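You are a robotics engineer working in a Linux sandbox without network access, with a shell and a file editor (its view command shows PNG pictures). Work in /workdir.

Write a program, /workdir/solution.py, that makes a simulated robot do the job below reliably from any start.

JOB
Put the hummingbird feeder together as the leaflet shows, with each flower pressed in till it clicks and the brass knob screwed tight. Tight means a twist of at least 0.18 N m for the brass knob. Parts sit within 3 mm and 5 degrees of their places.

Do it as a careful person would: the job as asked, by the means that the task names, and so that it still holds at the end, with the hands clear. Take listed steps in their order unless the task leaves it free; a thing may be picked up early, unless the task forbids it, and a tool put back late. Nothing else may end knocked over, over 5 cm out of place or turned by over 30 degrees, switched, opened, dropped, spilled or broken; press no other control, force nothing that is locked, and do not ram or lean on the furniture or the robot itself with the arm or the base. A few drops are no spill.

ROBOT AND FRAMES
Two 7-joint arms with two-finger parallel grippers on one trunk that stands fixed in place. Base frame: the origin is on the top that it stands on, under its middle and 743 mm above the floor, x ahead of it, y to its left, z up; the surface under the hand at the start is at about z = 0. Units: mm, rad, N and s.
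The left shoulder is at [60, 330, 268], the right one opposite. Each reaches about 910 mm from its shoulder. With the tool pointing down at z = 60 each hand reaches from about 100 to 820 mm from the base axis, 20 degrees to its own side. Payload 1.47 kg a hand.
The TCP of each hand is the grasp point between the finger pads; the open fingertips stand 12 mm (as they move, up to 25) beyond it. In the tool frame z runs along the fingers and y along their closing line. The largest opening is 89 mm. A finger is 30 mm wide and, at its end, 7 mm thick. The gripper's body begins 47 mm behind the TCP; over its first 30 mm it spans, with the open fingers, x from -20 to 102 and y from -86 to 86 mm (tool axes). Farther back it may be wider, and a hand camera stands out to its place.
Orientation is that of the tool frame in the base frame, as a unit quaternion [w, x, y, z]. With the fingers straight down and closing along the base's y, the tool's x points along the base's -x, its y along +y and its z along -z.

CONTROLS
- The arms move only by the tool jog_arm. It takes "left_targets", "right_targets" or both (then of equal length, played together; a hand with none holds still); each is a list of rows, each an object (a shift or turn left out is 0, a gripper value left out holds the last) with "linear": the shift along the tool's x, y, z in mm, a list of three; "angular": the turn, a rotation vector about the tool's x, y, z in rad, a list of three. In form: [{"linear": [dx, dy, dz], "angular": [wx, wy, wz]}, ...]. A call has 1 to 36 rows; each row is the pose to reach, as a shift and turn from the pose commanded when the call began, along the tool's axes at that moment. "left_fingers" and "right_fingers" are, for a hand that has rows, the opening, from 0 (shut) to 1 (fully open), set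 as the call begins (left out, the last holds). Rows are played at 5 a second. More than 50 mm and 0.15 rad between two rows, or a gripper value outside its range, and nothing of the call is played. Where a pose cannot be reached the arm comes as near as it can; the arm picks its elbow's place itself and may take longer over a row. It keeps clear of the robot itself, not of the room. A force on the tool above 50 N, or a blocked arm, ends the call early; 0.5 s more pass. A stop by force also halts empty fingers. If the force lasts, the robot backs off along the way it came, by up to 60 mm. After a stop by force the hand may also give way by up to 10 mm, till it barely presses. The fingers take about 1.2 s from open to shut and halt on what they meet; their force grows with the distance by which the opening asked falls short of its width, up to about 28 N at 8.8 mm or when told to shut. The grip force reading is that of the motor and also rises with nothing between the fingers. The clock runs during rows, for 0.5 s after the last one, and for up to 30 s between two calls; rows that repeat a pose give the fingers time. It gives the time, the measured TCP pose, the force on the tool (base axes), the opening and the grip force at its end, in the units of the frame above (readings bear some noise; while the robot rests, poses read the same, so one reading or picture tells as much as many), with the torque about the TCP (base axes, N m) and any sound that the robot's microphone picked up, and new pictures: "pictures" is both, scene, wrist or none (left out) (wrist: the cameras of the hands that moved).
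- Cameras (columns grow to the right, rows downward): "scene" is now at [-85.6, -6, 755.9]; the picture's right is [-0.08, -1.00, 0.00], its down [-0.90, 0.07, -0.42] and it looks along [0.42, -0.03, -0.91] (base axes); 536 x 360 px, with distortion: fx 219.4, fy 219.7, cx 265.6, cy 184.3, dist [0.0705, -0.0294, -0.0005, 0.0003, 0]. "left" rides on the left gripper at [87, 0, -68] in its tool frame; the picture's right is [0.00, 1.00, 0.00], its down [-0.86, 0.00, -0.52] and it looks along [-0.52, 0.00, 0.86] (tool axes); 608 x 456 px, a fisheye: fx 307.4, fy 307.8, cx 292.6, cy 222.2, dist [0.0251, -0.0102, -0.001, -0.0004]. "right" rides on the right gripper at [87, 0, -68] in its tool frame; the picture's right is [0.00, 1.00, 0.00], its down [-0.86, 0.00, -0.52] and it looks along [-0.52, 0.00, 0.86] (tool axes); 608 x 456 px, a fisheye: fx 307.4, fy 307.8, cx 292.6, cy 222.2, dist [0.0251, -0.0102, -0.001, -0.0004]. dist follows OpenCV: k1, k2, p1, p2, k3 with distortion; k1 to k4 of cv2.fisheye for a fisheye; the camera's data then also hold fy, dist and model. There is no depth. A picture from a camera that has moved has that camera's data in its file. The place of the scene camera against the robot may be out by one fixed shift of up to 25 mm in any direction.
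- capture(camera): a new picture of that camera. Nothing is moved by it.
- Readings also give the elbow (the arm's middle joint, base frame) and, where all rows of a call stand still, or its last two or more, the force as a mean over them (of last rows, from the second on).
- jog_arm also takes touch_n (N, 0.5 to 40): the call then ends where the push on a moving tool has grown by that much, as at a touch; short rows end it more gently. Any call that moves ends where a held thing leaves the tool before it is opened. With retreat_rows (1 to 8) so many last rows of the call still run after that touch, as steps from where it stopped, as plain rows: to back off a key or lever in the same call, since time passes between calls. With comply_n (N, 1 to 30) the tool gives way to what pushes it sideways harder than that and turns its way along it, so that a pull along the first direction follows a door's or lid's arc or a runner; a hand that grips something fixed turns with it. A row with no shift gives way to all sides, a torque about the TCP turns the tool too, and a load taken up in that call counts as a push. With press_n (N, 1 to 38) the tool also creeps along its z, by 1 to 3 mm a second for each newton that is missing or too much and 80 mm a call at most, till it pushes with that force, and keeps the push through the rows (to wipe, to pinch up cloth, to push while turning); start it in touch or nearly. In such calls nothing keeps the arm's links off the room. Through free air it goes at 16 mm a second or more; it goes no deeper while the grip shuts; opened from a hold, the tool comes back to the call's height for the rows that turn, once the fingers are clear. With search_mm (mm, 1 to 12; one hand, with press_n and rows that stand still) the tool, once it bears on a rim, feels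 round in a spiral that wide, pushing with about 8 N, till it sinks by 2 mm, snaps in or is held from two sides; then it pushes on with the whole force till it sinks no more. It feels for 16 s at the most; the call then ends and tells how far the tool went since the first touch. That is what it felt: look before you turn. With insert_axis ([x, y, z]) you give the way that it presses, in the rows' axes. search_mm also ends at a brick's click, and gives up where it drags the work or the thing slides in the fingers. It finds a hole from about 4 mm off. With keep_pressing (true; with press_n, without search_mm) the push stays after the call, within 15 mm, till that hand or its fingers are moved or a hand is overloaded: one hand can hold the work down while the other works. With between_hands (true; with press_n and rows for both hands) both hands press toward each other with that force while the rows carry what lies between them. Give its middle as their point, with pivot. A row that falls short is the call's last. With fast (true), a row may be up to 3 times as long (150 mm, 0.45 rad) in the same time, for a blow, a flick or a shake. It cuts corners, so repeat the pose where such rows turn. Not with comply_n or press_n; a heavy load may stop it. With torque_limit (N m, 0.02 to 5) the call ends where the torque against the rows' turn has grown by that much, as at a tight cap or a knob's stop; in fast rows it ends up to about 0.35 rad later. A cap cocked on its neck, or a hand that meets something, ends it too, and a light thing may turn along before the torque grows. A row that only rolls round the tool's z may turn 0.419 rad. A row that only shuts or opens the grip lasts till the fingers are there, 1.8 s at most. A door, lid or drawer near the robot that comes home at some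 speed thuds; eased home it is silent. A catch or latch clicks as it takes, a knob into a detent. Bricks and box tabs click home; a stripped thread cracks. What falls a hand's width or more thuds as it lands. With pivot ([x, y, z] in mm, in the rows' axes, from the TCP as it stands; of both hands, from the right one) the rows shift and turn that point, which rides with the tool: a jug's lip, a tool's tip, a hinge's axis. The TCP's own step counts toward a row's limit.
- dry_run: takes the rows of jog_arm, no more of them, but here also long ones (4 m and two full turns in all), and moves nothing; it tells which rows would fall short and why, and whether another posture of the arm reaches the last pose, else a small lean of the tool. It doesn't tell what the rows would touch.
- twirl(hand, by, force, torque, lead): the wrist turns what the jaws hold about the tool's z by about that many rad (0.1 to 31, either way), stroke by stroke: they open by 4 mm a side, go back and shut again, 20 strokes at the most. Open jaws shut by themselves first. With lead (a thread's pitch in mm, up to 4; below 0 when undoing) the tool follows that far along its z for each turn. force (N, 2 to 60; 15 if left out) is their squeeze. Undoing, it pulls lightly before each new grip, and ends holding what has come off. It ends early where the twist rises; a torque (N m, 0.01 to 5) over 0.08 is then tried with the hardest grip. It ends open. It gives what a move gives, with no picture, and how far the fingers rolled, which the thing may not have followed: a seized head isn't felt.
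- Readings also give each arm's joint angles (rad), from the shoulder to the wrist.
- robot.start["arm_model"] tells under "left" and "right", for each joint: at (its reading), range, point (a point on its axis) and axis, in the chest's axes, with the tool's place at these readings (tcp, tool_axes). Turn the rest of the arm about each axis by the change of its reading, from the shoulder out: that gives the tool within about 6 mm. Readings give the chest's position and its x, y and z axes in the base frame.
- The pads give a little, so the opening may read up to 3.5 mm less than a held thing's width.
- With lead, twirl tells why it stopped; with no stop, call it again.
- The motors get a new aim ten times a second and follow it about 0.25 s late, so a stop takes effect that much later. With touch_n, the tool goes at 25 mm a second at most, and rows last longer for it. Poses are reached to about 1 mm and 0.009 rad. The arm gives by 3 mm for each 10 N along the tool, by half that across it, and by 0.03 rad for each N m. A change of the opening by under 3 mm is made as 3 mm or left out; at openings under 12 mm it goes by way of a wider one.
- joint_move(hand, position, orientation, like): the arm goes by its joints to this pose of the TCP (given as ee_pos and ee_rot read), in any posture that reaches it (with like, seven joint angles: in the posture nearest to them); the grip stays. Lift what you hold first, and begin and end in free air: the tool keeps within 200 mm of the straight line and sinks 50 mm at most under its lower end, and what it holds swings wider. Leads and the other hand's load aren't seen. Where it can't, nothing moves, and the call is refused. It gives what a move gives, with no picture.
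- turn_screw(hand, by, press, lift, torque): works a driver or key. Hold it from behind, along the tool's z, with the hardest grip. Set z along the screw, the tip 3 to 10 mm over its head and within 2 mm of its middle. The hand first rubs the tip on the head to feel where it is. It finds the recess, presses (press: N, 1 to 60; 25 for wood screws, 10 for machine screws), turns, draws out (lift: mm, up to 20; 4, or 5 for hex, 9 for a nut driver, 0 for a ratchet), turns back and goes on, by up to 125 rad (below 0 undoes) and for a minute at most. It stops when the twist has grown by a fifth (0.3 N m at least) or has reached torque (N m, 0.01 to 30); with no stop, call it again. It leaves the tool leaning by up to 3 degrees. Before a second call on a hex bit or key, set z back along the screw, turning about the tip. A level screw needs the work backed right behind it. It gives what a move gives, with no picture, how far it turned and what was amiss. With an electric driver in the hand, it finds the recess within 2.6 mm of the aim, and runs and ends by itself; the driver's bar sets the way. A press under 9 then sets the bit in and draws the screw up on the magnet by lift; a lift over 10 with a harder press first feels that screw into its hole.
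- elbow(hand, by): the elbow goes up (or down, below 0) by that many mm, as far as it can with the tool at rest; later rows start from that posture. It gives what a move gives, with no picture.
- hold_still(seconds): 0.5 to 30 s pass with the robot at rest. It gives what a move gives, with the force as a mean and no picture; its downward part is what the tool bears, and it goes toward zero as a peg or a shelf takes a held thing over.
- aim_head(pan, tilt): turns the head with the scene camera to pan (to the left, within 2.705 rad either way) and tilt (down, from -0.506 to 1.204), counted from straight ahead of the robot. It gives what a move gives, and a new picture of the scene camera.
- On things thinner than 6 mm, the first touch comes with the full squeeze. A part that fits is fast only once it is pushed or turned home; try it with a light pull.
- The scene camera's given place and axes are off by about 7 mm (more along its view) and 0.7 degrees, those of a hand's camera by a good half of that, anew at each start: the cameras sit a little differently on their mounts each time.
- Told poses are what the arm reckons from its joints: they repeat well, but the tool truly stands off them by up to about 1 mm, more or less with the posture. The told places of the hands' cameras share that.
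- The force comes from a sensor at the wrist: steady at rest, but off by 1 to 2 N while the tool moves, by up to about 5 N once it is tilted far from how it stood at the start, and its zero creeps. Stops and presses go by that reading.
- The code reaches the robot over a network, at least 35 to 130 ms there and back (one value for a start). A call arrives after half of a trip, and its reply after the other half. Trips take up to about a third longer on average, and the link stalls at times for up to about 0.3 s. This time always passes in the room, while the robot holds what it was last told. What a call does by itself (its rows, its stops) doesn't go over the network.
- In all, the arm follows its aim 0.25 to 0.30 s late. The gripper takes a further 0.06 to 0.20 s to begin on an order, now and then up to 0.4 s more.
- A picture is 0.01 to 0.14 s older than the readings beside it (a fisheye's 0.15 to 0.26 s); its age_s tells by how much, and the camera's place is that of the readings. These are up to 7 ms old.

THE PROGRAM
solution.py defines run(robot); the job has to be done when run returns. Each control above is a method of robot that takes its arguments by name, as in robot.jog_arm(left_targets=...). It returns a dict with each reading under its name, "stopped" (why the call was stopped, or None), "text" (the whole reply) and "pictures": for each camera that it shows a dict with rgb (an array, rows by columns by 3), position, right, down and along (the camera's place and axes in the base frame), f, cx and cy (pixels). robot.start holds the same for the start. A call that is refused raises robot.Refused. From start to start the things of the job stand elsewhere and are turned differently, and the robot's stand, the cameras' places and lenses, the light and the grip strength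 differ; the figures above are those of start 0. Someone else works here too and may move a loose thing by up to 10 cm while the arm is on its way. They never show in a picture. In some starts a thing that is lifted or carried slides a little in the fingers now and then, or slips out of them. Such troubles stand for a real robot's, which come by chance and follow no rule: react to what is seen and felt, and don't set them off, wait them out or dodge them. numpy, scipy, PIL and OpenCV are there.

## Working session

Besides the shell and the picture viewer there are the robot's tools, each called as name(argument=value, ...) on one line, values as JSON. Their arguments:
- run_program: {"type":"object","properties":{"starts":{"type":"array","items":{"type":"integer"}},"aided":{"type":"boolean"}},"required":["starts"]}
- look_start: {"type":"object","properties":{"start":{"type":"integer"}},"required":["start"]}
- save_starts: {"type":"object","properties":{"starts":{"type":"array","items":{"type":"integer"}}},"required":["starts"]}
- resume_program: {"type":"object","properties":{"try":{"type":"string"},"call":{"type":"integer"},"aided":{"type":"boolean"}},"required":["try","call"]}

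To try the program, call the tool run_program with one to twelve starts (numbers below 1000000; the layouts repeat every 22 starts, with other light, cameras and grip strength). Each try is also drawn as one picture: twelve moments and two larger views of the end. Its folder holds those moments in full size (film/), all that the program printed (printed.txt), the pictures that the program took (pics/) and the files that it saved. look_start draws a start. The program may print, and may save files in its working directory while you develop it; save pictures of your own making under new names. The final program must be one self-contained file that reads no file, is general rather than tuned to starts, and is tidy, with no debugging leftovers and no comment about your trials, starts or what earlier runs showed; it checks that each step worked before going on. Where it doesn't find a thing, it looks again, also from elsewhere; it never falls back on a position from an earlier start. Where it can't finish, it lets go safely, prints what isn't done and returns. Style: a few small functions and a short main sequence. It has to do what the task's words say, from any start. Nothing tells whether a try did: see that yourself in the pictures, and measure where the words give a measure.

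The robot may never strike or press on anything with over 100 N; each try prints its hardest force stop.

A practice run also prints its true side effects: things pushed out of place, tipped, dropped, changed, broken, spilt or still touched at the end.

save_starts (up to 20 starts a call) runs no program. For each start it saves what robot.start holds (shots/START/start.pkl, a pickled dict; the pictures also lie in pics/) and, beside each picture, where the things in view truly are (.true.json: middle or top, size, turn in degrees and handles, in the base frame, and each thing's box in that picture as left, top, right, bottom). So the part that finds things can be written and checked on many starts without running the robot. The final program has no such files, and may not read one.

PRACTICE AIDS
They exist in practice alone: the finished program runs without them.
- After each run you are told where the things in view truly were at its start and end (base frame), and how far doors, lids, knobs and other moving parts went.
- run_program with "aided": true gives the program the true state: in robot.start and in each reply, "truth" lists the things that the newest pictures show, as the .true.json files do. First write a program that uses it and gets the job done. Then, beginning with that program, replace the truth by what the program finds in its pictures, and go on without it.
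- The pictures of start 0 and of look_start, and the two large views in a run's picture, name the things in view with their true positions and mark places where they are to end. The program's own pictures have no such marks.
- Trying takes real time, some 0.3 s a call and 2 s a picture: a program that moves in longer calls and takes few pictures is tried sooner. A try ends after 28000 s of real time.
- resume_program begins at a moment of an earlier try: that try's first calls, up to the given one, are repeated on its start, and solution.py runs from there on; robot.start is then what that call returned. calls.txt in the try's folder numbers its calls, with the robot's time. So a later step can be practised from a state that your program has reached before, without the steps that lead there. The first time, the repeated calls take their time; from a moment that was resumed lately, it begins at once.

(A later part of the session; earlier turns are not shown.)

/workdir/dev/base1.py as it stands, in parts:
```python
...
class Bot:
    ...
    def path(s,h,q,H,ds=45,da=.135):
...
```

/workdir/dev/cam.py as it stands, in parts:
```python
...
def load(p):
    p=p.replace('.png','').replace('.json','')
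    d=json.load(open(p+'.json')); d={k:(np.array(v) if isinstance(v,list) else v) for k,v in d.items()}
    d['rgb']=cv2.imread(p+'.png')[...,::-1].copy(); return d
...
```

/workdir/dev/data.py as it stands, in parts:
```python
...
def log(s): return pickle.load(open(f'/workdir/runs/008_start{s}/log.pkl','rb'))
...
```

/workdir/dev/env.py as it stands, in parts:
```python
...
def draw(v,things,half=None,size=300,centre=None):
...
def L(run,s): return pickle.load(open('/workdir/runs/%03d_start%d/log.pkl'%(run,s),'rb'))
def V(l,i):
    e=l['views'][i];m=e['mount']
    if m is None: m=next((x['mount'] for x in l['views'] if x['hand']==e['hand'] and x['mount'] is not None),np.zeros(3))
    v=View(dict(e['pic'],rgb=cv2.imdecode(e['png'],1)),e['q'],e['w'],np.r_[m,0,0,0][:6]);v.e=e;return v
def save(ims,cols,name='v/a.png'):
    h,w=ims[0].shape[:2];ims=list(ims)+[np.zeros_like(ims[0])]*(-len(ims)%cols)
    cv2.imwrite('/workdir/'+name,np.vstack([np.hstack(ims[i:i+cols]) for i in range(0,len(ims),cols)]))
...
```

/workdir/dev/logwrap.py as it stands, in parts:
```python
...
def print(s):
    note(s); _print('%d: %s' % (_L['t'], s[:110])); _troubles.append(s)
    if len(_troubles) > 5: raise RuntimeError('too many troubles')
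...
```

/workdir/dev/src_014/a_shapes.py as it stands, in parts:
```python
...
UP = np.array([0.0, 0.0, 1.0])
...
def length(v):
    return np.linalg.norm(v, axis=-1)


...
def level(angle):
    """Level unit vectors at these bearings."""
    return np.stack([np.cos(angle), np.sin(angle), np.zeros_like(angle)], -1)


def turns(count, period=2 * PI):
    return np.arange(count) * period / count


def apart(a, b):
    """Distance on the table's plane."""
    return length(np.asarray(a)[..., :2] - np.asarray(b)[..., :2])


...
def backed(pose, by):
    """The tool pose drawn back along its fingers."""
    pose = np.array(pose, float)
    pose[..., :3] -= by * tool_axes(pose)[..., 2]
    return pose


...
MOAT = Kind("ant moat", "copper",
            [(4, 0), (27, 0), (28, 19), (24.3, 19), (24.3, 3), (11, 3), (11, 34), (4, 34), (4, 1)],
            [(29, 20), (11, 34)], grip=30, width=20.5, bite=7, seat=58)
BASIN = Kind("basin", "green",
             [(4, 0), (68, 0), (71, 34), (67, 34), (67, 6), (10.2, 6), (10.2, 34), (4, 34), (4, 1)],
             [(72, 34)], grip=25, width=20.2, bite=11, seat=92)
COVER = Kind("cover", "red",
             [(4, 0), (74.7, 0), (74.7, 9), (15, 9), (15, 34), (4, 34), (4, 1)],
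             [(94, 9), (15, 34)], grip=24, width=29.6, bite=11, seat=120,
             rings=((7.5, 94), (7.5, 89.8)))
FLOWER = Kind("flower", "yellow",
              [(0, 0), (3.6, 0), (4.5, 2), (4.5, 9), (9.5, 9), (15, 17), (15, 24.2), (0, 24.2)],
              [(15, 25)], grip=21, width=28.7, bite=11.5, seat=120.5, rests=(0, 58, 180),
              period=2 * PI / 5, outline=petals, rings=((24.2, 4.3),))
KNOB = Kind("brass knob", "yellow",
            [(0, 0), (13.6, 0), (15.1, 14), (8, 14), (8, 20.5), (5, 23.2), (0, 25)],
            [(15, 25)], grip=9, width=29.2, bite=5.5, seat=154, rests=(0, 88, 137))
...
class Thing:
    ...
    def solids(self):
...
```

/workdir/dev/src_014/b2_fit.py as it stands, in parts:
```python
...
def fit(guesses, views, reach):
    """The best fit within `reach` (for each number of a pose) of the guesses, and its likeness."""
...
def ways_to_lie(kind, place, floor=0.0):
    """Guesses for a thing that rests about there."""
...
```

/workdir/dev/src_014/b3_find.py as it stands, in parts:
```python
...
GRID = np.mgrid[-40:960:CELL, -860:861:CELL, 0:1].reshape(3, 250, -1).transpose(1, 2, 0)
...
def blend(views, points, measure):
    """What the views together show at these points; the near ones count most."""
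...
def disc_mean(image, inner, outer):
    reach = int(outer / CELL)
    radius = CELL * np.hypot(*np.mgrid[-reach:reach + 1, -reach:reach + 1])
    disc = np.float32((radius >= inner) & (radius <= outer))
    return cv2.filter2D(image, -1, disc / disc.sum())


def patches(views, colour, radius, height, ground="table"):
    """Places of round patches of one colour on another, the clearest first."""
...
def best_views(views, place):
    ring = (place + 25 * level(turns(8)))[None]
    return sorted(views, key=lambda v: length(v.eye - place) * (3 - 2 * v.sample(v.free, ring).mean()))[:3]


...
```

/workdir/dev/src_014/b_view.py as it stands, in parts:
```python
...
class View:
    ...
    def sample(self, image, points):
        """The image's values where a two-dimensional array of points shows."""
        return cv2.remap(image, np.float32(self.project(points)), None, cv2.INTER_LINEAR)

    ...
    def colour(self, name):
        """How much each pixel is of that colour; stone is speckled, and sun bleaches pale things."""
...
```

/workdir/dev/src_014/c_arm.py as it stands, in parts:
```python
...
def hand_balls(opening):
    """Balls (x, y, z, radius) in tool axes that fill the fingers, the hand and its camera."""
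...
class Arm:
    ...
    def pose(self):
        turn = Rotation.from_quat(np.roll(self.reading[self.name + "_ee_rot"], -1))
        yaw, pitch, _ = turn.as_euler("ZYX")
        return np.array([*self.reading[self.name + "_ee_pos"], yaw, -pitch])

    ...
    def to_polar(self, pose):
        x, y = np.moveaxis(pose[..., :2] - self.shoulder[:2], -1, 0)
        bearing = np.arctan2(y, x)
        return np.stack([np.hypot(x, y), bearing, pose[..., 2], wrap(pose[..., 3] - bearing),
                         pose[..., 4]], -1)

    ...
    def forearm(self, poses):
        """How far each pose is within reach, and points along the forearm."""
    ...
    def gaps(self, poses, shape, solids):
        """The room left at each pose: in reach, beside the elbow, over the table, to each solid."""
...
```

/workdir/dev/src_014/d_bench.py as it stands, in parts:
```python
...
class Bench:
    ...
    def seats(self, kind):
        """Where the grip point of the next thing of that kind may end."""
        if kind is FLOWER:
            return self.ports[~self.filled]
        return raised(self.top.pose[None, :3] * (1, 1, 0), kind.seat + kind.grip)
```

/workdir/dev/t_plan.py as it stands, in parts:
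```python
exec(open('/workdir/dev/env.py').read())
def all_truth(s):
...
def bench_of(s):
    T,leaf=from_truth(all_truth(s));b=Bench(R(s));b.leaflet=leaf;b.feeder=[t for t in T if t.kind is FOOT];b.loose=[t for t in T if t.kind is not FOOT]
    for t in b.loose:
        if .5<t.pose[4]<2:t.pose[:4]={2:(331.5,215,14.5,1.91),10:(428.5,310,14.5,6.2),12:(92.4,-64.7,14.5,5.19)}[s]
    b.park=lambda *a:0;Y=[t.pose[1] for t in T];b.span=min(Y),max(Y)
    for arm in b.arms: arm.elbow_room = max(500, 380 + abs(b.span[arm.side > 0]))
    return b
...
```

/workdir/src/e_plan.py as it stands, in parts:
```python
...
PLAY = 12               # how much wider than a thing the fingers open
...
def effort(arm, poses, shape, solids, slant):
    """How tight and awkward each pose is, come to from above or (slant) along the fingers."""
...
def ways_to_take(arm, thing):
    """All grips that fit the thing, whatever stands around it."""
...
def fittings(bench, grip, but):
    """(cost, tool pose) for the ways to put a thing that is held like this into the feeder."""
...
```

```bash
cd /workdir && W=200 dev/tr 15 43 "" 1 10 0; grep "fit cover" runs/015_start43/dev.txt | cut -c1-170; W=200 dev/tr 15 39 "no way to" 1 10 0; grep "fit brass" runs/015_start39/dev.txt | cut -c1-170;  dev/tr 15 32 "" 1 8 0
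```

```text
== 43
#59 r 36 touch_n=3 [601.5 -146.7 153.4] w 19.6 STOP36 touch 
#60 r 2 press_n=10 search_mm=4 [600.7 -147.1 131.5] w 19.6 went: [-1.1, -0.4, 0.0] | STOP2 sank 
#61 r 1 fingers=0.33 [600.7 -147. 131.4] w 29.2 
#62 r 2 [601.1 -147.4 157.2] w 29.2 
#63 r 6 fingers=1.0 [600.2 -146.9 232.9] w 88.7 
#64 fit ant moat [605.54 -143.52 88. -0.03 0. 0.24] 0.04 v [15] TRUE [601.0, -147.0, 75.0] tilt 0 yaw -14.0
#64 fit basin [600.96 -146.17 117. -0.26 0. 0.31] 0.42 v [15] TRUE [600.0, -147.0, 109.0] tilt 0 yaw -107.0
#64 fit rod [601.96 -145.85 128. -0.16 0. 0.37] 0.51 v [15] TRUE [601.0, -146.0, 84.0] tilt 0 yaw -176.0
#64 INSTALLED basin
#64 NO PLAN cover [849.1 -50.52 24. -0.01 0. 0.03]
#64 A step failed: no way to take the cover was found.
  43.3 #27   fit cover [849.1  -50.52  24.    -0.01   0.     0.03] 0.41 v [5, 0, 8] TRUE [847.0, -50.0, 17.0] tilt 0 yaw 86.0
 186.3 #91   fit cover [ 606.94 -150.43  144.      0.23    0.      0.36] 0.11 v [23, 21, 16] TRUE [847.0, -50.0, 17.0] tilt 0 yaw 86.0
 186.3 #91   fit cover [847.2  -49.35  24.     0.18   0.    -0.  ] 0.44 v [21, 16, 23] TRUE [847.0, -50.0, 17.0] tilt 0 yaw 86.0
 260.8 #121   fit cover [ 593.12 -144.37  144.     -0.12    0.     -0.2 ] 0.10 v [31, 26, 34] TRUE [847.0, -50.0, 17.0] tilt 0 yaw 86.0
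 260.8 #121   fit cover [849.66 -50.66  24.    -0.05   0.    -0.  ] 0.42 v [26, 31, 34] TRUE [847.0, -50.0, 17.0] tilt 0 yaw 86.0
 329.5 #149   fit cover [ 610.57 -149.92  144.     -0.15    0.      0.15] 0.10 v [41, 36, 44] TRUE [847.0, -50.0, 17.0] tilt 0 yaw 86.0
 329.5 #149   fit cover [849.37 -50.45  24.     0.04   0.     0.07] 0.41 v [36, 41, 44] TRUE [847.0, -50.0, 17.0] tilt 0 yaw 86.0
 392.7 #176   fit cover [ 607.22 -151.35  144.      0.13    0.      0.22] 0.11 v [53, 51, 46] TRUE [847.0, -50.0, 17.0] tilt 0 yaw 86.0
 392.7 #176   fit cover [847.64 -49.23  24.     0.17   0.    -0.  ] 0.43 v [51, 46, 53] TRUE [847.0, -50.0, 17.0] tilt 0 yaw 86.0
 464.7 #204   fit cover [ 592.36 -143.34  144.     -0.22    0.     -0.22] 0.09 v [61, 56, 64] TRUE [847.0, -50.0, 17.0] tilt 0 yaw 86.0
 464.7 #204   fit cover [850.11 -50.03  24.    -0.1    0.     0.08] 0.41 v [56, 61, 64] TRUE [847.0, -50.0, 17.0] tilt 0 yaw 86.0
== 39
#332 r 8 fingers=1.0 [279.3 -325.1 233.8] w 88.9 
#333 fit cover [231.61 -294.4 144. 0.03 0. 0.39] 0.60 v [55] TRUE [234.0, -293.0, 137.0] tilt 0 yaw 144.0
#333 INSTALLED flower
#334 dry: right hand would fall short: row 8, 9, 10, 11, 12, 13, 14, 15, 16 (row 8: the arm would meet the robot's body; short by 9.0 mm and 1.815 rad; another 
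#335 dry: right hand would fall short: row 8, 9, 10, 11, 12, 13, 14, 15, 16 (row 8: the arm would meet the robot's body; short by 10.0 mm and 1.833 rad; another
#336 dry: right hand would fall short: row 8, 9, 10, 11, 12 (row 8: the arm would meet the robot's body; short by 16.0 mm and 2.182 rad; another posture of the 
#337 dry: right hand would fall short: row 8, 9, 10, 11 (row 8: the arm would meet the robot's body; short by 19.0 mm and 2.286 rad; another posture of the arm 
#338 dry: right hand would fall short: row 9, 10, 11, 12, 13 (row 9: the arm would meet the robot's body; short by 14.0 mm and 1.92 rad; another posture of the 
#339 dry: right hand would fall short: row 9, 10, 11 (row 9: the arm would meet the robot's body; short by 20.0 mm and 2.269 rad; another posture of the arm rea
#339 NO PLAN brass knob [116.11 -640.3 13.95 3.43 2.39 0.28]
#339 A step failed: no way to take the brass knob was found.
  48.8 #29   fit brass knob [ 115.66 -642.73   13.95    3.87    2.39   -0.02] 0.60 v [9, 8, 1] TRUE [109.0, -644.0, 13.0] tilt 0 yaw 177.0
 258.1 #130   fit brass knob [ 116.11 -640.3    13.95    3.43    2.39    0.28] 0.40 v [30, 29, 27] TRUE [109.0, -644.0, 13.0] tilt 0 yaw 177.0
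 695.1 #375   fit brass knob [ 115.87 -643.77   13.95    3.71    2.39   -0.21] 0.38 v [65, 66, 63] TRUE [109.0, -644.0, 13.0] tilt 0 yaw 177.0
 716.5 #382   fit brass knob [ 110.04 -645.35    9.      0.      0.      0.03] 0.44 v [67, 68] TRUE [109.0, -644.0, 13.0] tilt 0 yaw 177.0
 721.7 #386   fit brass knob [ 110.38 -645.69    9.      0.06    0.      0.1 ] 0.50 v [69] TRUE [109.0, -644.0, 13.0] tilt 0 yaw 177.0
 909.1 #402   fit brass knob [ 233.73 -291.9   162.52    0.      0.      0.  ] 0.53 v [71] TRUE [234.0, -293.0, 166.0] tilt 0 yaw -121.0
== 32
#87 r 12 [340.4 -433.4 302.9] w 88.8 
#89 PLAN flower [87.01 -57.4 21. 0.22 0. 0.46] left [388.41 -1.5 37.49 0.5 -0.25] off [4. 0. 15.99] -> [392.01 -1.12 157.99 0. -0.25] 
#90 l 10 fingers=0.46 [275.9 34.2 254.7] w 40.4 
#91 l 10 fingers=0.46 [97.1 -72.4 106.2] w 40.4 
#92 fit flower [86.23 -56.77 21. -0.17 0. 0.83] 0.66 v [19] TRUE [86.0, -56.0, 13.0] tilt 0 yaw 55.0
#93 l 2 [93.2 -67.2 85.9] w 40.4 
#94 l 13 touch_n=4 [85.9 -56.8 36.6] w 40.4 
#95 l 1 fingers=0.0 [85.9 -56.8 36.6] w 0.0 
#95 A step failed: the fingers missed the flower.
```

```bash
cd /workdir && cat dev/env.py | cut -c1-220 | head -50
```

```text
exec(open('/workdir/dev/data.py').read())
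import os,time
exec(src(*[f for f in ('src/a_shapes.py','src/b_view.py','src/b2_fit.py','src/b3_find.py','src/c_arm.py','src/d_bench.py','src/e_plan.py','src/f_task.py','dev/truth.py') if os.path.exists('/workdir/'+f)]))
SIDE=dict(left=1,right=-1)
np.set_printoptions(precision=2,suppress=True,linewidth=150)
def draw(v,things,half=None,size=300,centre=None):
    c=v.project(things[0].pose[:3] if centre is None else centre)
    P=[]
    for t in things:
        A=thing_axes(t.pose);P.append(v.project(outline(t.kind,(v.eye-t.pose[:3])@A)@A.T+t.pose[:3]))
    if half is None:
        q=P[0].reshape(-1,2);c=(q.max(0)+q.min(0))/2;half=np.ptp(q,axis=0).max()*.6
    k=size/2/half;M=np.array([[k,0,size/2-k*c[0]],[0,k,size/2-k*c[1]]])
    im=cv2.warpAffine(bgr(v),M,(size,size),flags=cv2.INTER_CUBIC)
    for p in np.vstack(P).mean(1): cv2.circle(im,tuple(np.int32(16*(p*k+M[:,2]))),10,(255,80,0),-1,cv2.LINE_AA,4)
    return im
def calibrated(s):
    d=log(s);V=views_of(d)
    m={h:find_mount([v for v,e in zip(V,d['log']) if e['hand']==h and e['tag']=='survey']) for h in SIDE}
    return d,views_of(d,m),m
MOUNT_AX=np.array([[0,1,0],[-.8562,0,-.5167],[-.5167,0,.8562]]).T
M10=dict(left=np.array([-4.0,-3.0,.6]),right=np.array([-2.6,4.7,1.]))
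def loadpic(p):
    p=p.replace('.png','');d=json.load(open(p+'.json')); d={k:(np.array(v) if isinstance(v,list) else v) for k,v in d.items()}
    d['rgb']=cv2.imread(p+'.png')[...,::-1].copy(); return d
def view_from(c,w,m):
    R=np.column_stack([c['right'],c['down'],c['along']])@MOUNT_AX.T;e=Rotation.from_matrix(R).as_euler('ZYX')
    return View(c,np.array([*(c['position']-R@(86.4,0,-67.6)),e[0],-e[1]]),w,m)
def old(run,i,h,w=88.8): return view_from(loadpic('/workdir/runs/%03d_start10/pics/%03d_%s'%(run,i,h)),w,M10[h])
def L(run,s): return pickle.load(open('/workdir/runs/%03d_start%d/log.pkl'%(run,s),'rb'))
def V(l,i):
    e=l['views'][i];m=e['mount']
    if m is None: m=next((x['mount'] for x in l['views'] if x['hand']==e['hand'] and x['mount'] is not None),np.zeros(3))
    v=View(dict(e['pic'],rgb=cv2.imdecode(e['png'],1)),e['q'],e['w'],np.r_[m,0,0,0][:6]);v.e=e;return v
def save(ims,cols,name='v/a.png'):
    h,w=ims[0].shape[:2];ims=list(ims)+[np.zeros_like(ims[0])]*(-len(ims)%cols)
    cv2.imwrite('/workdir/'+name,np.vstack([np.hstack(ims[i:i+cols]) for i in range(0,len(ims),cols)]))
NM={k.name:n for n,k in NAMES.items()};KN={k.name:k for k in KINDS}
def true_of(e,k,c): return min((t for t in e['truth'] if t['name']==NM[k.name]),key=lambda t:length(t['centre']-c[:3]))
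```

```bash
cd /workdir && export OMP_NUM_THREADS=1 && cat > /tmp/a.py <<'E'
exec(open('/workdir/dev/env.py').read())
l=L(15,32)
ims=[]
for rng in (range(46,57),range(57,67)):
    vs=[V(l,i) for i in rng]
    p=np.array([101,-126,10.])
    for v in best_views(vs,p):
        ims.append(draw(v,[Thing(FLOWER,np.array([400,400,21,0,0,0.]))],half=60,centre=p))
    print(patches(vs,'yellow',15,11)[:5])
    pts=GRID+11*UP
    own=blend(vs,pts,lambda v:v.colour('yellow'));ar=disc_mean(blend(vs,pts,lambda v:v.colour('table')),15,60)
    i,j=int((101+40)/4),int((-126+860)/4)
    print(disc_mean(own,0,15)[i-2:i+3,j-2:j+3].max(),ar[i,j])
l=L(15,39)
for i in (9,8,1):
    ims.append(draw(V(l,i),[Thing(KNOB,np.array([115.66,-642.73,13.95,3.87,2.39,0]))],half=30))
save(ims,3)
E
python /tmp/a.py
```

```text
[[ 464. -476.   11.]
 [ 100. -128.   11.]
 [ -24. -840.   11.]
 [ 212.   16.   11.]
 [  20. -760.   11.]]
0.6799838396228655 0.7444975458190022
[[ 464. -476.   11.]
 [ 100. -128.   11.]
 [  20. -768.   11.]
 [ -40. -844.   11.]
 [ 200.   20.   11.]]
0.6342466420037749 0.7107531330817347
```

View /workdir/v/a.png

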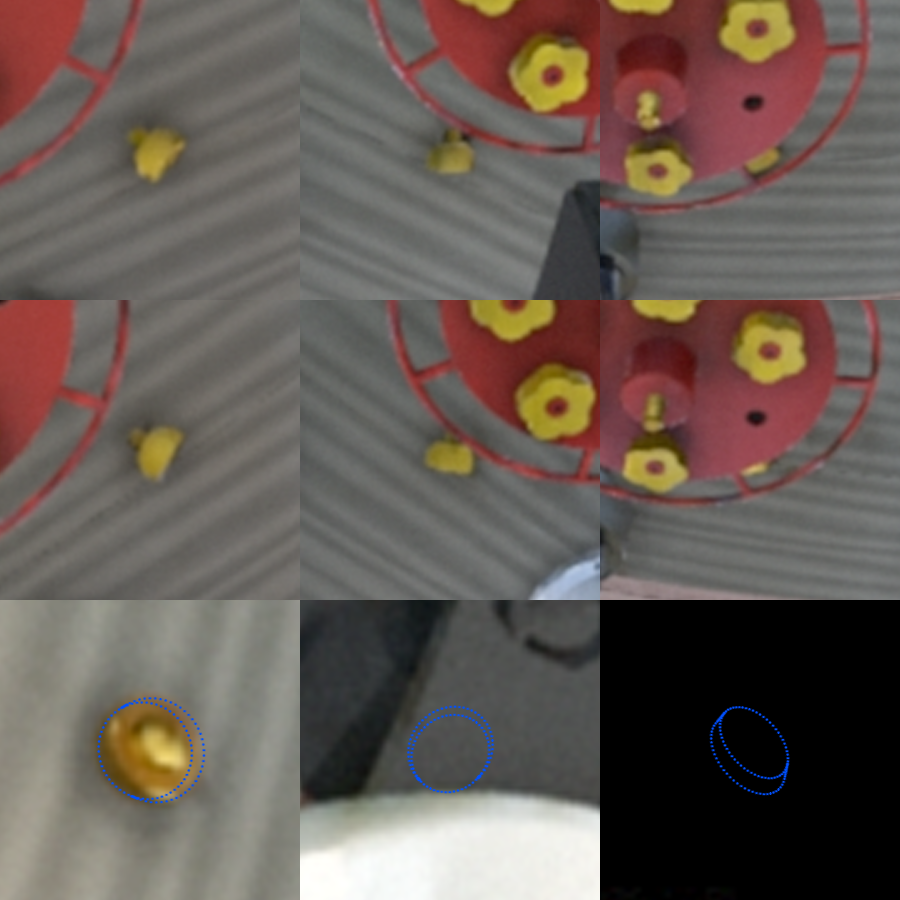

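```bash
cd /workdir && export OMP_NUM_THREADS=1 && grep "fit brass" runs/015_start32/dev.txt | cut -c1-150 | head -5; cat dev/truth.py | cut -c1-200; cat > /tmp/b.py <<'E'
import sys;sys.argv=['x'];__name__='m'
exec(open('/workdir/dev/t_plan.py').read())
b=bench_of(21);print([(t.kind.name,t.pose[:2]) for t in b.loose])
b.loose=[t for t in b.loose if t.kind not in (MOAT,BASIN,COVER)]
for k in (MOAT,BASIN): b.feeder.append(Thing(k,np.array([*b.seats(k)[0],0,0,0])))
t=Thing(COVER,np.array([849,-50.5,24,0,0,0.]));b.loose.append(t)
for arm in b.arms:
    W=[g for g in ways_to_take(arm,t) if abs(arm.to_polar(g.pose)[3])<.3 and g.pose[4]>.2]
    P=np.array([g.pose for g in W])
    for by in (0,75):
      G=arm.gaps(backed(P,by),hand_balls(COVER.width+PLAY),b.solids([t]))
      for g,x in zip(W,G.T):print(arm.name,by,arm.to_polar(g.pose),x[:4].round(),x[4:].min().round())
E
python /tmp/b.py; grep -h "PLAN cover" runs/01[2-5]_start{21,5,27,20,42}/dev.txt 2>/dev/null| cut -c1-200
```

```text
  46.0 #28   fit brass knob [ 464.35 -476.77    9.      0.02    0.      0.17] 0.49 v [8, 9, 7] TRUE [465.0, -478.0, 13.0] tilt 0 yaw -133.0
 240.3 #123   fit brass knob [ 464.6  -477.46   13.95    4.66    2.39   -0.38] 0.48 v [28, 29, 27] TRUE [465.0, -478.0, 13.0] tilt 0 yaw -133.0
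 240.3 #123   fit brass knob [  93.15 -130.46   13.95    3.4     2.39   -0.32] 0.28 v [21, 26, 29] TRUE [465.0, -478.0, 13.0] tilt 0 yaw -133.0
 525.5 #269   fit brass knob [ 463.14 -476.3     9.     -0.01    0.     -0.02] 0.57 v [54, 56, 55] TRUE [465.0, -478.0, 13.0] tilt 0 yaw -133.0
 525.5 #269   fit brass knob [ 104.52 -127.6    13.95    4.46    2.39    0.31] 0.25 v [47, 52, 53] TRUE [465.0, -478.0, 13.0] tilt 0 yaw -133.0
NAMES={'feeder foot':FOOT,'ant moat':MOAT,'nectar basin':BASIN,'feeder cover':COVER,'feeder flower':FLOWER,'brass knob':KNOB,'flower holder':HOLDER}
def from_truth(ts):
    things=[];leaf=None
    for t in ts:
        if t['name']=='leaflet':
            f=np.radians(t['yaw']-90); leaf=Leaflet(np.array([*t['centre'][:2],0])+96.5*level(f),f)
        elif t['name'] in NAMES:
            k=NAMES[t['name']];tl=np.radians(t['tilt'])
            things.append(Thing(k,np.array([*t['centre'][:2],k.rest_height(tl),0,tl,np.radians(t['yaw'])])))
    return things,leaf
[('ant moat', array([494.,  -1.])), ('basin', array([ 398., -143.])), ('cover', array([847., -50.])), ('flower', array([ 84., -70.])), ('flower', array([382., 170.])), ('flower', array([515.,  67.])), ('flower', array([170., 213.])), ('flower', array([135., -86.])), ('flower', array([404.,  93.])), ('brass knob', array([828.,  90.])), ('flower holder', array([235., -30.]))]
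left 0 [875.76  -0.45  40.97  -0.25   0.25] [-109.   71.   85.  701.] 96.0
left 0 [875.75  -0.45  40.97   0.     0.25] [-107.   72.   85.  699.] 91.0
left 0 [875.76  -0.45  40.97   0.25   0.25] [-109.   73.   85.  701.] 88.0
left 0 [875.18  -0.45  42.16  -0.25   0.5 ] [-61.  70.  80. 643.] 87.0
left 0 [875.15  -0.45  42.16   0.     0.5 ] [-58.  72.  80. 639.] 84.0
left 0 [875.18  -0.45  42.16   0.25   0.5 ] [-61.  74.  80. 643.] 86.0
left 0 [871.22  -0.45  41.71  -0.25   0.72] [-27.  70.  70. 596.] 72.0
left 0 [871.07  -0.45  41.71   0.     0.72] [-23.  72.  70. 589.] 73.0
left 0 [871.22  -0.45  41.71   0.25   0.72] [-27.  74.  70. 596.] 79.0
left 75 [875.76  -0.45  40.97  -0.25   0.25] [-94.  71. 157. 684.] 110.0
left 75 [875.75  -0.45  40.97   0.     0.25] [-91.  72. 157. 681.] 111.0
left 75 [875.76  -0.45  40.97   0.25   0.25] [-94.  73. 157. 684.] 114.0
left 75 [875.18  -0.45  42.16  -0.25   0.5 ] [-25.  70. 145. 609.] 99.0
left 75 [875.15  -0.45  42.16   0.     0.5 ] [-20.  72. 145. 603.] 102.0
left 75 [875.18  -0.45  42.16   0.25   0.5 ] [-25.  74. 145. 609.] 94.0
left 75 [871.22  -0.45  41.71  -0.25   0.72] [ 20.  67. 127. 549.] 87.0
left 75 [871.07  -0.45  41.71   0.     0.72] [ 24.  70. 127. 539.] 84.0
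left 75 [871.22  -0.45  41.71   0.25   0.72] [ 20.  74. 127. 549.] 63.0
right 0 [836.85   0.34  40.97  -0.25   0.25] [-70.  53.  85. 662.] 42.0
right 0 [836.84   0.34  40.97   0.     0.25] [-68.  52.  85. 660.] 41.0
right 0 [836.85   0.34  40.97   0.25   0.25] [-70.  51.  85. 662.] 41.0
right 0 [836.26   0.34  42.16  -0.25   0.5 ] [-22.  54.  80. 604.] 8.0
right 0 [836.24   0.34  42.16   0.     0.5 ] [-19.  52.  80. 600.] 2.0
right 0 [836.26   0.34  42.16   0.25   0.5 ] [-22.  50.  80. 604.] 4.0
right 0 [832.3    0.34  41.71  -0.25   0.72] [ 14.  54.  70. 557.] -7.0
right 0 [832.15   0.34  41.71   0.     0.72] [ 16.  52.  70. 550.] -20.0
right 0 [832.3    0.34  41.71   0.25   0.72] [ 14.  49.  70. 557.] -13.0
right 75 [836.85   0.34  40.97  -0.25   0.25] [-55.  53. 157. 645.] 99.0
right 75 [836.84   0.34  40.97   0.     0.25] [-53.  52. 157. 642.] 98.0
right 75 [836.85   0.34  40.97   0.25   0.25] [-55.  51. 157. 645.] 98.0
right 75 [836.26   0.34  42.16  -0.25   0.5 ] [ 15.  53. 145. 570.] 73.0
right 75 [836.24   0.34  42.16   0.     0.5 ] [ 17.  51. 145. 564.] 66.0
right 75 [836.26   0.34  42.16   0.25   0.5 ] [ 15.  48. 145. 570.] 71.0
right 75 [832.3    0.34  41.71  -0.25   0.72] [ 40.  53. 127. 510.] 22.0
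right 75 [832.15   0.34  41.71   0.     0.72] [ 43.  50. 127. 501.] 8.0
right 75 [832.3    0.34  41.71   0.25   0.72] [ 40.  46. 127. 510.] 16.0
 764.2 #299 PLAN cover [848.43 -53.65  24.    -0.3    0.     0.31] right [831.17   0.34  41.71  -0.5    0.72] off [-8.    0.   16.54] -> [568.22   0.32 161.71   0.     0.72] 
 145.3 #68 PLAN cover [ 777.08 -155.44   24.     -0.16    0.      0.11] right [737.82   0.24  40.97   0.     0.25] off [-4.    0.   16.49] -> [555.95   0.52 160.97   0.     0.25] 
 179.4 #75 PLAN cover [822.82  60.52  24.    -0.11   0.     0.19] left [808.22  -0.34  42.16   0.     0.5 ] off [-8.    0.   16.32] -> [618.74  -0.61 162.16   0.     0.5 ] 
 161.5 #73 PLAN cover [822.12  61.58  24.    -0.2    0.     0.27] left [807.2   -0.34  42.16   0.     0.5 ] off [-8.    0.   16.32] -> [618.79  -0.61 162.16   0.     0.5 ] 
 157.8 #73 PLAN cover [821.55  59.7   24.    -0.05   0.     0.06] left [807.29  -0.34  42.16   0.     0.5 ] off [-8.    0.   16.32] -> [619.06  -0.61 162.16   0.     0.5 ] 
```

```bash
cd /workdir && export OMP_NUM_THREADS=1 && cat > /tmp/b.py <<'E'
import sys;sys.argv=['x'];__name__='m'
exec(open('/workdir/dev/t_plan.py').read())
b=bench_of(21)
b.loose=[t for t in b.loose if t.kind not in (MOAT,BASIN,COVER)]
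for k in (MOAT,BASIN): b.feeder.append(Thing(k,np.array([*b.seats(k)[0],0,0,0])))
t=Thing(COVER,np.array([849,-50.5,24,0,0,0.]));b.loose.append(t)
LEANS=(.5,.56,.62,.72)
for arm in b.arms[1:]:
    W=[g for g in ways_to_take(arm,t) if abs(arm.to_polar(g.pose)[3])<.8 and g.pose[4]>.2]
    P=np.array([g.pose for g in W])
    G=arm.gaps(P,hand_balls(COVER.width+PLAY),b.solids([t]));E=effort(arm,P,hand_balls(COVER.width+PLAY),b.solids([t]),True)
    for g,x,e in zip(W,G.T,E):print(arm.name,arm.to_polar(g.pose),x[:4].round(),x[4:].round(),round(e),[round(c) for c,_ in fittings(b,g,[t])[:2]], arm.forearm(g.pose[None])[1][0,0])
E
python /tmp/b.py
```

```text
right [836.45   0.34  42.16  -0.75   0.5 ] [-49.  57.  80. 638.] [ 84. 129.  40. 102.  56.] 1045 [15, 17] [678.55 -42.52 236.9 ]
right [836.34   0.34  42.16  -0.5    0.5 ] [-32.  56.  80. 617.] [ 86. 117.  21.  89.  50.] 1039 [15, 17] [671.24 -67.81 229.68]
right [836.26   0.34  42.16  -0.25   0.5 ] [-22.  54.  80. 604.] [ 88. 107.   8.  80.  42.] 1043 [15, 17] [669.61 -91.41 224.44]
right [836.24   0.34  42.16   0.     0.5 ] [-19.  52.  80. 600.] [ 92. 103.   2.  77.  39.] 1057 [15, 17] [ 673.75 -112.58  222.49]
right [836.26   0.34  42.16   0.25   0.5 ] [-22.  50.  80. 604.] [ 94. 106.   4.  79.  41.] 1051 [15, 17] [ 683.87 -131.64  224.44]
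right [836.34   0.34  42.16   0.5    0.5 ] [-32.  48.  80. 617.] [ 93. 115.  15.  86.  49.] 1039 [15, 17] [ 699.98 -148.95  229.68]
right [836.45   0.34  42.16   0.75   0.5 ] [-49.  47.  80. 638.] [ 94. 129.  32.  98.  56.] 1045 [15, 17] [ 721.59 -164.    236.9 ]
right [835.61   0.34  42.18  -0.75   0.56] [-41.  58.  77. 628.] [ 81. 126.  37.  96.  49.] 1048 [17, 19] [667.95 -39.41 228.04]
right [835.33   0.34  42.18  -0.5    0.56] [-23.  56.  77. 605.] [ 85. 111.  15.  81.  39.] 1040 [17, 19] [660.12 -67.73 219.73]
right [835.15   0.34  42.18  -0.25   0.56] [-12.  54.  77. 591.] [ 87. 100.   4.  77.  30.] 1051 [17, 19] [658.39 -93.67 213.47]
right [835.09   0.34  42.18   0.     0.56] [ -8.  52.  77. 586.] [92. 96.  1. 74. 27.] 1061 [17, 19] [ 662.79 -116.46  211.08]
right [835.15   0.34  42.18   0.25   0.56] [-12.  50.  77. 591.] [94. 99.  1. 76. 29.] 1064 [17, 19] [ 673.72 -136.94  213.47]
right [835.33   0.34  42.18   0.5    0.56] [-23.  48.  77. 605.] [ 93. 108.   7.  77.  38.] 1050 [17, 19] [ 691.39 -156.01  219.73]
right [835.61   0.34  42.18   0.75   0.56] [-41.  46.  77. 628.] [ 95. 124.  27.  91.  49.] 1048 [17, 19] [ 715.31 -173.09  228.04]
right [834.79   0.34  42.09  -0.75   0.62] [-34.  58.  75. 620.] [ 79. 122.  34.  90.  40.] 1052 [18, 21] [657.92 -36.56 218.68]
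right [834.34   0.34  42.09  -0.5    0.62] [-14.  56.  75. 594.] [ 83. 105.  12.  76.  28.] 1044 [18, 21] [649.71 -67.89 209.28]
right [834.06   0.34  42.09  -0.25   0.62] [ -2.  54.  75. 578.] [87. 93.  1. 66. 18.] 1062 [18, 21] [647.93 -96.03 201.88]
right [833.96   0.34  42.09   0.     0.62] [  9.  52.  75. 572.] [93. 88. -5. 59. 15.] 1039 [18, 21] [ 652.51 -120.11  198.96]
right [834.06   0.34  42.09   0.25   0.62] [ -2.  50.  75. 578.] [94. 91. -3. 64. 18.] 1067 [18, 21] [ 664.11 -141.7   201.88]
right [834.34   0.34  42.09   0.5    0.62] [-14.  48.  75. 594.] [ 94. 102.   3.  72.  26.] 1064 [18, 21] [ 683.2  -162.44  209.28]
right [834.79   0.34  42.09   0.75   0.62] [-34.  45.  75. 620.] [ 95. 119.  23.  84.  40.] 1052 [18, 21] [ 709.3  -181.62  218.68]
right [833.47   0.34  41.71  -0.75   0.72] [-23.  59.  70. 606.] [ 74. 110.  31.  80.  26.] 1058 [21, 24] [642.51 -32.35 202.07]
right [832.75   0.34  41.71  -0.5    0.72] [ -1.  57.  70. 576.] [80. 93. 10. 65.  8.] 1057 [21, 24] [634.03 -68.68 190.92]
right [832.3    0.34  41.71  -0.25   0.72] [ 14.  54.  70. 557.] [87. 82. -7. 42. -3.] 1068 [21, 24] [ 632.32 -100.19  181.34]
right [832.15   0.34  41.71   0.     0.72] [ 16.  52.  70. 550.] [ 94.  77. -20.  33.  -7.] 1064 [21, 24] [ 637.01 -125.6   177.29]
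right [832.3    0.34  41.71   0.25   0.72] [ 14.  49.  70. 557.] [ 95.  80. -13.  39.  -3.] 1068 [21, 24] [ 649.36 -148.29  181.34]
right [832.75   0.34  41.71   0.5    0.72] [ -1.  47.  70. 576.] [94. 92.  0. 59.  7.] 1086 [21, 24] [ 670.52 -171.7   190.92]
right [833.47   0.34  41.71   0.75   0.72] [-23.  44.  70. 606.] [ 96. 107.  19.  73.  25.] 1058 [21, 24] [ 699.98 -194.59  202.07]
```

```bash
cd /workdir && export OMP_NUM_THREADS=1 && cat > dev/t_brass.py <<'E'
exec(open('/workdir/dev/env.py').read())
def cases(run):
    for d in sorted(glob.glob('/workdir/runs/%03d_start*'%run)):
        if not os.path.exists(d+'/log.pkl'):continue
        l=pickle.load(open(d+'/log.pkl','rb'));C={}
        f=d+'/dev.txt' if os.path.exists(d+'/dev.txt') else d+'/printed.txt'
        for x in open(f):
            m=re.search(r'fit (flower|brass knob) \[([^\]]*)\] (\S+) v \[([^\]]*)\]',x)
            if not m:continue
            p=np.array(m[2].split(),float);ids=[int(i) for i in m[4].split(',')]
            if p[2]>40:continue
            T=[t for i in ids for t in (l['views'][i]['truth'] or []) if t['name'] in('feeder flower','brass knob') and t['centre'][2]<40 and apart(t['centre'],p)<16]
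            if not T:continue
            for i in ids:
                if i not in C:C[i]=V(l,i)
            yield d[-11:],ids,[C[i] for i in ids],T[0],p,m[1],float(m[3])
if __name__=='__main__':
    out=[]
    for run in map(int,sys.argv[1:]):
        for d,ids,vs,t,p,k,sc in cases(run):
            place=np.array([*(np.round(np.array(t['centre'][:2])/4)*4),11.])
            disc = place + np.array([3,6,9,12])[:, None, None] * level(turns(12))
            out.append(dict(d=d,ids=ids,t=t,p=p,k=k,sc=sc,tint=np.array([v.sample(v.tint,disc) for v in vs]),free=np.array([v.sample(v.free,disc) for v in vs]),rgb=np.array([v.sample(v.rgb,disc) for v in vs]),dist=np.array([length(v.eye-place) for v in vs])))
    pickle.dump(out,open('/tmp/brass%s.pkl'%sys.argv[1],'wb'));print(len(out))
E
(python dev/t_brass.py 12 13 & python dev/t_brass.py 15; wait)
cat > /tmp/c.py <<'E'
import pickle,numpy as np
O=pickle.load(open('/tmp/brass12.pkl','rb'))+pickle.load(open('/tmp/brass15.pkl','rb'))
def old(o):
    w=(o['free']*(400/o['dist'][:,None,None])**4)[:,:3];t=(o['tint'][:,:3]*w[...,None]).sum(0)/(w.sum(0)+.03)[...,None]
    r,y=t[...,0],t[...,1];return np.median(r[y>=np.median(y)])/max(np.median(y),.6)
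def new(o):
    t=o['tint'][o['free']>.9];r,y=t.T
    if not len(y):return 0
    c=y>0.7*np.percentile(y,90)
    return np.median(r[c])/max(np.median(y[c]),.6)
for f in(old,new):
    for n in('feeder flower','brass knob'):
        v=sorted((round(float(f(o)),3),o['d'],o['ids']) for o in O if o['t']['name']==n)
        print(f.__name__,n,len(v),np.percentile([x[0] for x in v],[0,1,10,50,90,99,100]).round(2), v[-5:] if n[0]=='f' else v[:5])
bad=[(o['d'],o['ids'],o['k'],o['t']['tilt'],round(np.degrees(o['p'][4])),o['sc']) for o in O if abs(o['t']['tilt']-np.degrees(o['p'][4]))>15]
print(len(bad),*bad,sep='\n')
E
python /tmp/c.py
```

```text
327
399
old feeder flower 589 [-0.1   0.02  0.1   0.15  0.21  0.32  0.54] [(0.363, '013_start32', [76, 71, 72]), (0.427, '013_start32', [47, 42, 43]), (0.47, '013_start32', [36, 31, 32]), (0.516, '013_start32', [66, 61, 62]), (0.535, '013_start32', [86, 81, 82])]
old brass knob 137 [0.19 0.23 0.25 0.29 0.32 0.35 0.4 ] [(0.191, '012_start12', [26, 21, 29]), (0.224, '015_start32', [8, 9, 7]), (0.228, '015_start32', [85, 86, 84]), (0.24, '013_start32', [38, 39, 37]), (0.24, '015_start32', [75, 76, 74])]
new feeder flower 589 [-0.11  0.06  0.09  0.13  0.17  0.2   0.21] [(0.199, '012_start21', [40, 45, 46]), (0.203, '012_start21', [1, 6, 7]), (0.203, '015_start43', [57, 62, 63]), (0.208, '015_start43', [1, 6, 7]), (0.209, '012_start21', [14, 19, 15])]
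new brass knob 137 [0.19 0.2  0.24 0.26 0.27 0.29 0.3 ] [(0.187, '012_start11', [58]), (0.195, '015_start26', [48]), (0.2, '015_start26', [45]), (0.221, '013_start31', [37]), (0.226, '015_start36', [42])]
72
('012_start12', [26, 21, 29], 'flower', 0, 180, 0.17)
('013_start26', [4, 1, 2], 'flower', 0, 58, 0.41)
('013_start27', [6, 1, 2], 'flower', 0, 58, 0.58)
('013_start27', [1, 6, 7], 'flower', 0, 58, 0.53)
('013_start32', [47, 42, 43], 'brass knob', 58, 0, 0.22)
('013_start35', [6, 1, 2], 'flower', 0, 58, 0.56)
('013_start35', [7, 9, 6], 'flower', 0, 58, 0.47)
('013_start35', [30, 31, 29], 'flower', 0, 58, 0.48)
('013_start35', [45, 46, 47], 'flower', 0, 58, 0.41)
('013_start37', [2, 0, 7], 'flower', 0, 58, 0.65)
('013_start39', [6, 1, 2], 'flower', 0, 58, 0.5)
('013_start39', [6, 1, 2], 'flower', 0, 58, 0.43)
('013_start39', [37, 32, 38], 'flower', 0, 58, 0.38)
('013_start39', [49, 44, 45], 'flower', 0, 58, 0.52)
('013_start39', [60, 55, 56], 'flower', 0, 58, 0.45)
('013_start39', [71, 66, 67], 'flower', 0, 58, 0.37)
('013_start39', [82, 77, 78], 'flower', 0, 58, 0.52)
('015_start15', [8, 9, 7], 'brass knob', 0, 137, 0.44)
('015_start20', [34, 32, 37], 'brass knob', 0, 137, 0.51)
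('015_start24', [6, 1, 2], 'flower', 0, 58, 0.58)
('015_start24', [1, 6, 7], 'flower', 0, 58, 0.58)
('015_start26', [4, 1, 2], 'flower', 0, 58, 0.44)
('015_start26', [6, 1, 2], 'flower', 0, 58, 0.59)
('015_start26', [5, 0, 8], 'brass knob', 0, 137, 0.43)
('015_start26', [45], 'brass knob', 0, 137, 0.53)
('015_start32', [28, 29, 27], 'brass knob', 0, 137, 0.48)
('015_start32', [21, 26, 29], 'brass knob', 58, 137, 0.28)
('015_start32', [47, 52, 53], 'brass knob', 58, 137, 0.25)
('015_start32', [58, 63, 64], 'brass knob', 58, 88, 0.3)
('015_start32', [68, 73, 76], 'brass knob', 58, 137, 0.3)
('015_start32', [85, 86, 84], 'brass knob', 0, 137, 0.5)
('015_start32', [78, 83, 84], 'brass knob', 58, 137, 0.28)
('015_start33', [9, 8, 7], 'brass knob', 0, 137, 0.55)
('015_start33', [66, 65, 64], 'brass knob', 0, 137, 0.44)
('015_start34', [5, 0, 3], 'brass knob', 0, 137, 0.51)
('015_start34', [36, 41, 42], 'brass knob', 0, 137, 0.49)
('015_start34', [58], 'brass knob', 0, 137, 0.55)
('015_start34', [59, 60], 'brass knob', 0, 137, 0.46)
('015_start34', [66, 61, 63], 'brass knob', 0, 137, 0.53)
('015_start34', [73], 'brass knob', 0, 137, 0.54)
('015_start34', [76], 'brass knob', 0, 137, 0.58)
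('015_start34', [79], 'brass knob', 0, 137, 0.56)
('015_start34', [82], 'brass knob', 0, 137, 0.54)
('015_start34', [88, 83, 86], 'brass knob', 0, 137, 0.51)
('015_start34', [95], 'brass knob', 0, 137, 0.53)
('015_start34', [96, 97], 'brass knob', 0, 137, 0.47)
('015_start36', [7, 6, 2], 'brass knob', 0, 137, 0.48)
('015_start36', [39], 'brass knob', 0, 137, 0.5)
('015_start38', [9, 7, 6], 'brass knob', 0, 137, 0.33)
('015_start38', [21, 20, 19], 'brass knob', 0, 137, 0.49)
('015_start38', [33, 32, 31], 'brass knob', 0, 137, 0.44)
('015_start38', [45, 44, 42], 'brass knob', 0, 137, 0.38)
('015_start39', [9, 8, 1], 'brass knob', 0, 137, 0.6)
('015_start39', [6, 1, 2], 'flower', 0, 58, 0.52)
('015_start39', [6, 1, 2], 'flower', 0, 58, 0.4)
('015_start39', [30, 29, 27], 'brass knob', 0, 137, 0.4)
('015_start39', [26, 21, 27], 'flower', 0, 58, 0.38)
('015_start39', [65, 66, 63], 'brass knob', 0, 137, 0.38)
('015_start43', [0, 5, 3], 'brass knob', 0, 137, 0.48)
('015_start43', [1, 6, 7], 'flower', 0, 58, 0.5)
('015_start43', [1, 6, 7], 'flower', 0, 58, 0.48)
('015_start43', [16, 21, 18], 'brass knob', 0, 137, 0.49)
('015_start43', [26, 31, 29], 'brass knob', 0, 137, 0.51)
('015_start43', [27, 32, 33], 'flower', 0, 58, 0.51)
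('015_start43', [36, 41, 39], 'brass knob', 0, 137, 0.52)
('015_start43', [37, 42, 43], 'flower', 0, 58, 0.55)
('015_start43', [37, 42, 43], 'brass knob', 0, 137, 0.48)
('015_start43', [46, 51, 48], 'brass knob', 0, 137, 0.48)
('015_start43', [47, 52, 48], 'flower', 0, 58, 0.46)
('015_start43', [56, 61, 59], 'brass knob', 0, 137, 0.5)
('015_start43', [57, 62, 63], 'flower', 0, 58, 0.55)
('015_start43', [57, 62, 63], 'flower', 0, 58, 0.5)
```

```bash
cd /workdir && export OMP_NUM_THREADS=1 && cat > dev/t_rest.py <<'E'
import sys;runs=list(map(int,sys.argv[1:]));__name__='m'
exec(open('/workdir/dev/t_brass.py').read())
out=[]
for run in runs:
    for n,(d,ids,vs,t,p,k,sc) in enumerate(cases(run)):
        K=NAMES[t['name']]
        if K is FLOWER and t['tilt']<10 and p[4]<.2 and n%5: continue
        place=np.array([*(np.round(np.array(t['centre'][:2])/4)*4),11.])
        G=ways_to_lie(K,place)
        S=[fit([g for g in G if abs(g.pose[4]-np.radians(r))<.01],vs,(8,8,0,.25,0,.3))[1] for r in K.rests]
        out.append((K.name,t['tilt'],d,ids,np.array(S),length(vs[0].eye-place)))
pickle.dump(out,open('/tmp/rest%d.pkl'%runs[0],'wb'))
E
time (python dev/t_rest.py 12 13 & python dev/t_rest.py 15; wait)
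cat > /tmp/c.py <<'E'
import pickle,numpy as np
np.set_printoptions(precision=2,suppress=True,linewidth=150)
O=pickle.load(open('/tmp/rest12.pkl','rb'))+pickle.load(open('/tmp/rest15.pkl','rb'))
for k in('brass knob','flower'):
  for tl in sorted({round(o[1],-1) for o in O if o[0]==k}):
    for far in(0,1):
      S=np.array([o[4] for o in O if o[0]==k and round(o[1],-1)==tl and (o[5]>270)==far])
      if not len(S):continue
      P=[0,5,50,95,100]
      print(k,tl,'far' if far else 'near',len(S),'up',np.percentile(S[:,0],P),'1-0',np.percentile(S[:,1]-S[:,0],P),'2-0',np.percentile(S[:,2]-S[:,0],P),'2-1',np.percentile(S[:,2]-S[:,1],P))
E
python /tmp/c.py
```

```text
brass knob 0 near 49 up [0.4  0.44 0.5  0.54 0.57] 1-0 [-0.35 -0.32 -0.19 -0.07 -0.05] 2-0 [-0.14 -0.1  -0.04  0.09  0.11] 2-1 [0.11 0.13 0.17 0.27 0.27]
brass knob 0 far 88 up [0.23 0.29 0.43 0.56 0.58] 1-0 [-0.31 -0.29 -0.12  0.01  0.03] 2-0 [-0.1  -0.07  0.03  0.12  0.15] 2-1 [0.02 0.06 0.17 0.25 0.3 ]
flower 0 near 31 up [0.47 0.64 0.69 0.72 0.76] 1-0 [-0.28 -0.24 -0.13 -0.1  -0.08] 2-0 [-0.45 -0.44 -0.37 -0.34 -0.28] 2-1 [-0.34 -0.32 -0.25 -0.1  -0.08]
flower 0 far 88 up [0.33 0.37 0.57 0.73 0.74] 1-0 [-0.38 -0.33 -0.11  0.13  0.16] 2-0 [-0.5  -0.44 -0.26 -0.08 -0.04] 2-1 [-0.32 -0.27 -0.17  0.01  0.04]
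flower 60 near 53 up [0.05 0.13 0.21 0.35 0.4 ] 1-0 [0.21 0.23 0.37 0.47 0.51] 2-0 [-0.16 -0.1   0.01  0.1   0.2 ] 2-1 [-0.46 -0.44 -0.36 -0.25 -0.19]
flower 60 far 41 up [0.11 0.11 0.18 0.37 0.41] 1-0 [0.13 0.13 0.24 0.35 0.4 ] 2-0 [-0.11 -0.11  0.05  0.18  0.19] 2-1 [-0.33 -0.29 -0.21 -0.09 -0.06]
flower 180 near 14 up [0.12 0.14 0.19 0.24 0.26] 1-0 [-0.01  0.03  0.09  0.17  0.23] 2-0 [0.29 0.3  0.34 0.39 0.42] 2-1 [0.19 0.22 0.23 0.32 0.33]
flower 180 far 19 up [0.   0.04 0.13 0.22 0.24] 1-0 [-0.   0.   0.1  0.2  0.2] 2-0 [0.23 0.24 0.33 0.4  0.4 ] 2-1 [0.14 0.16 0.24 0.28 0.29]
real	9m35.415s
user	17m19.494s
sys	0m3.379s
```

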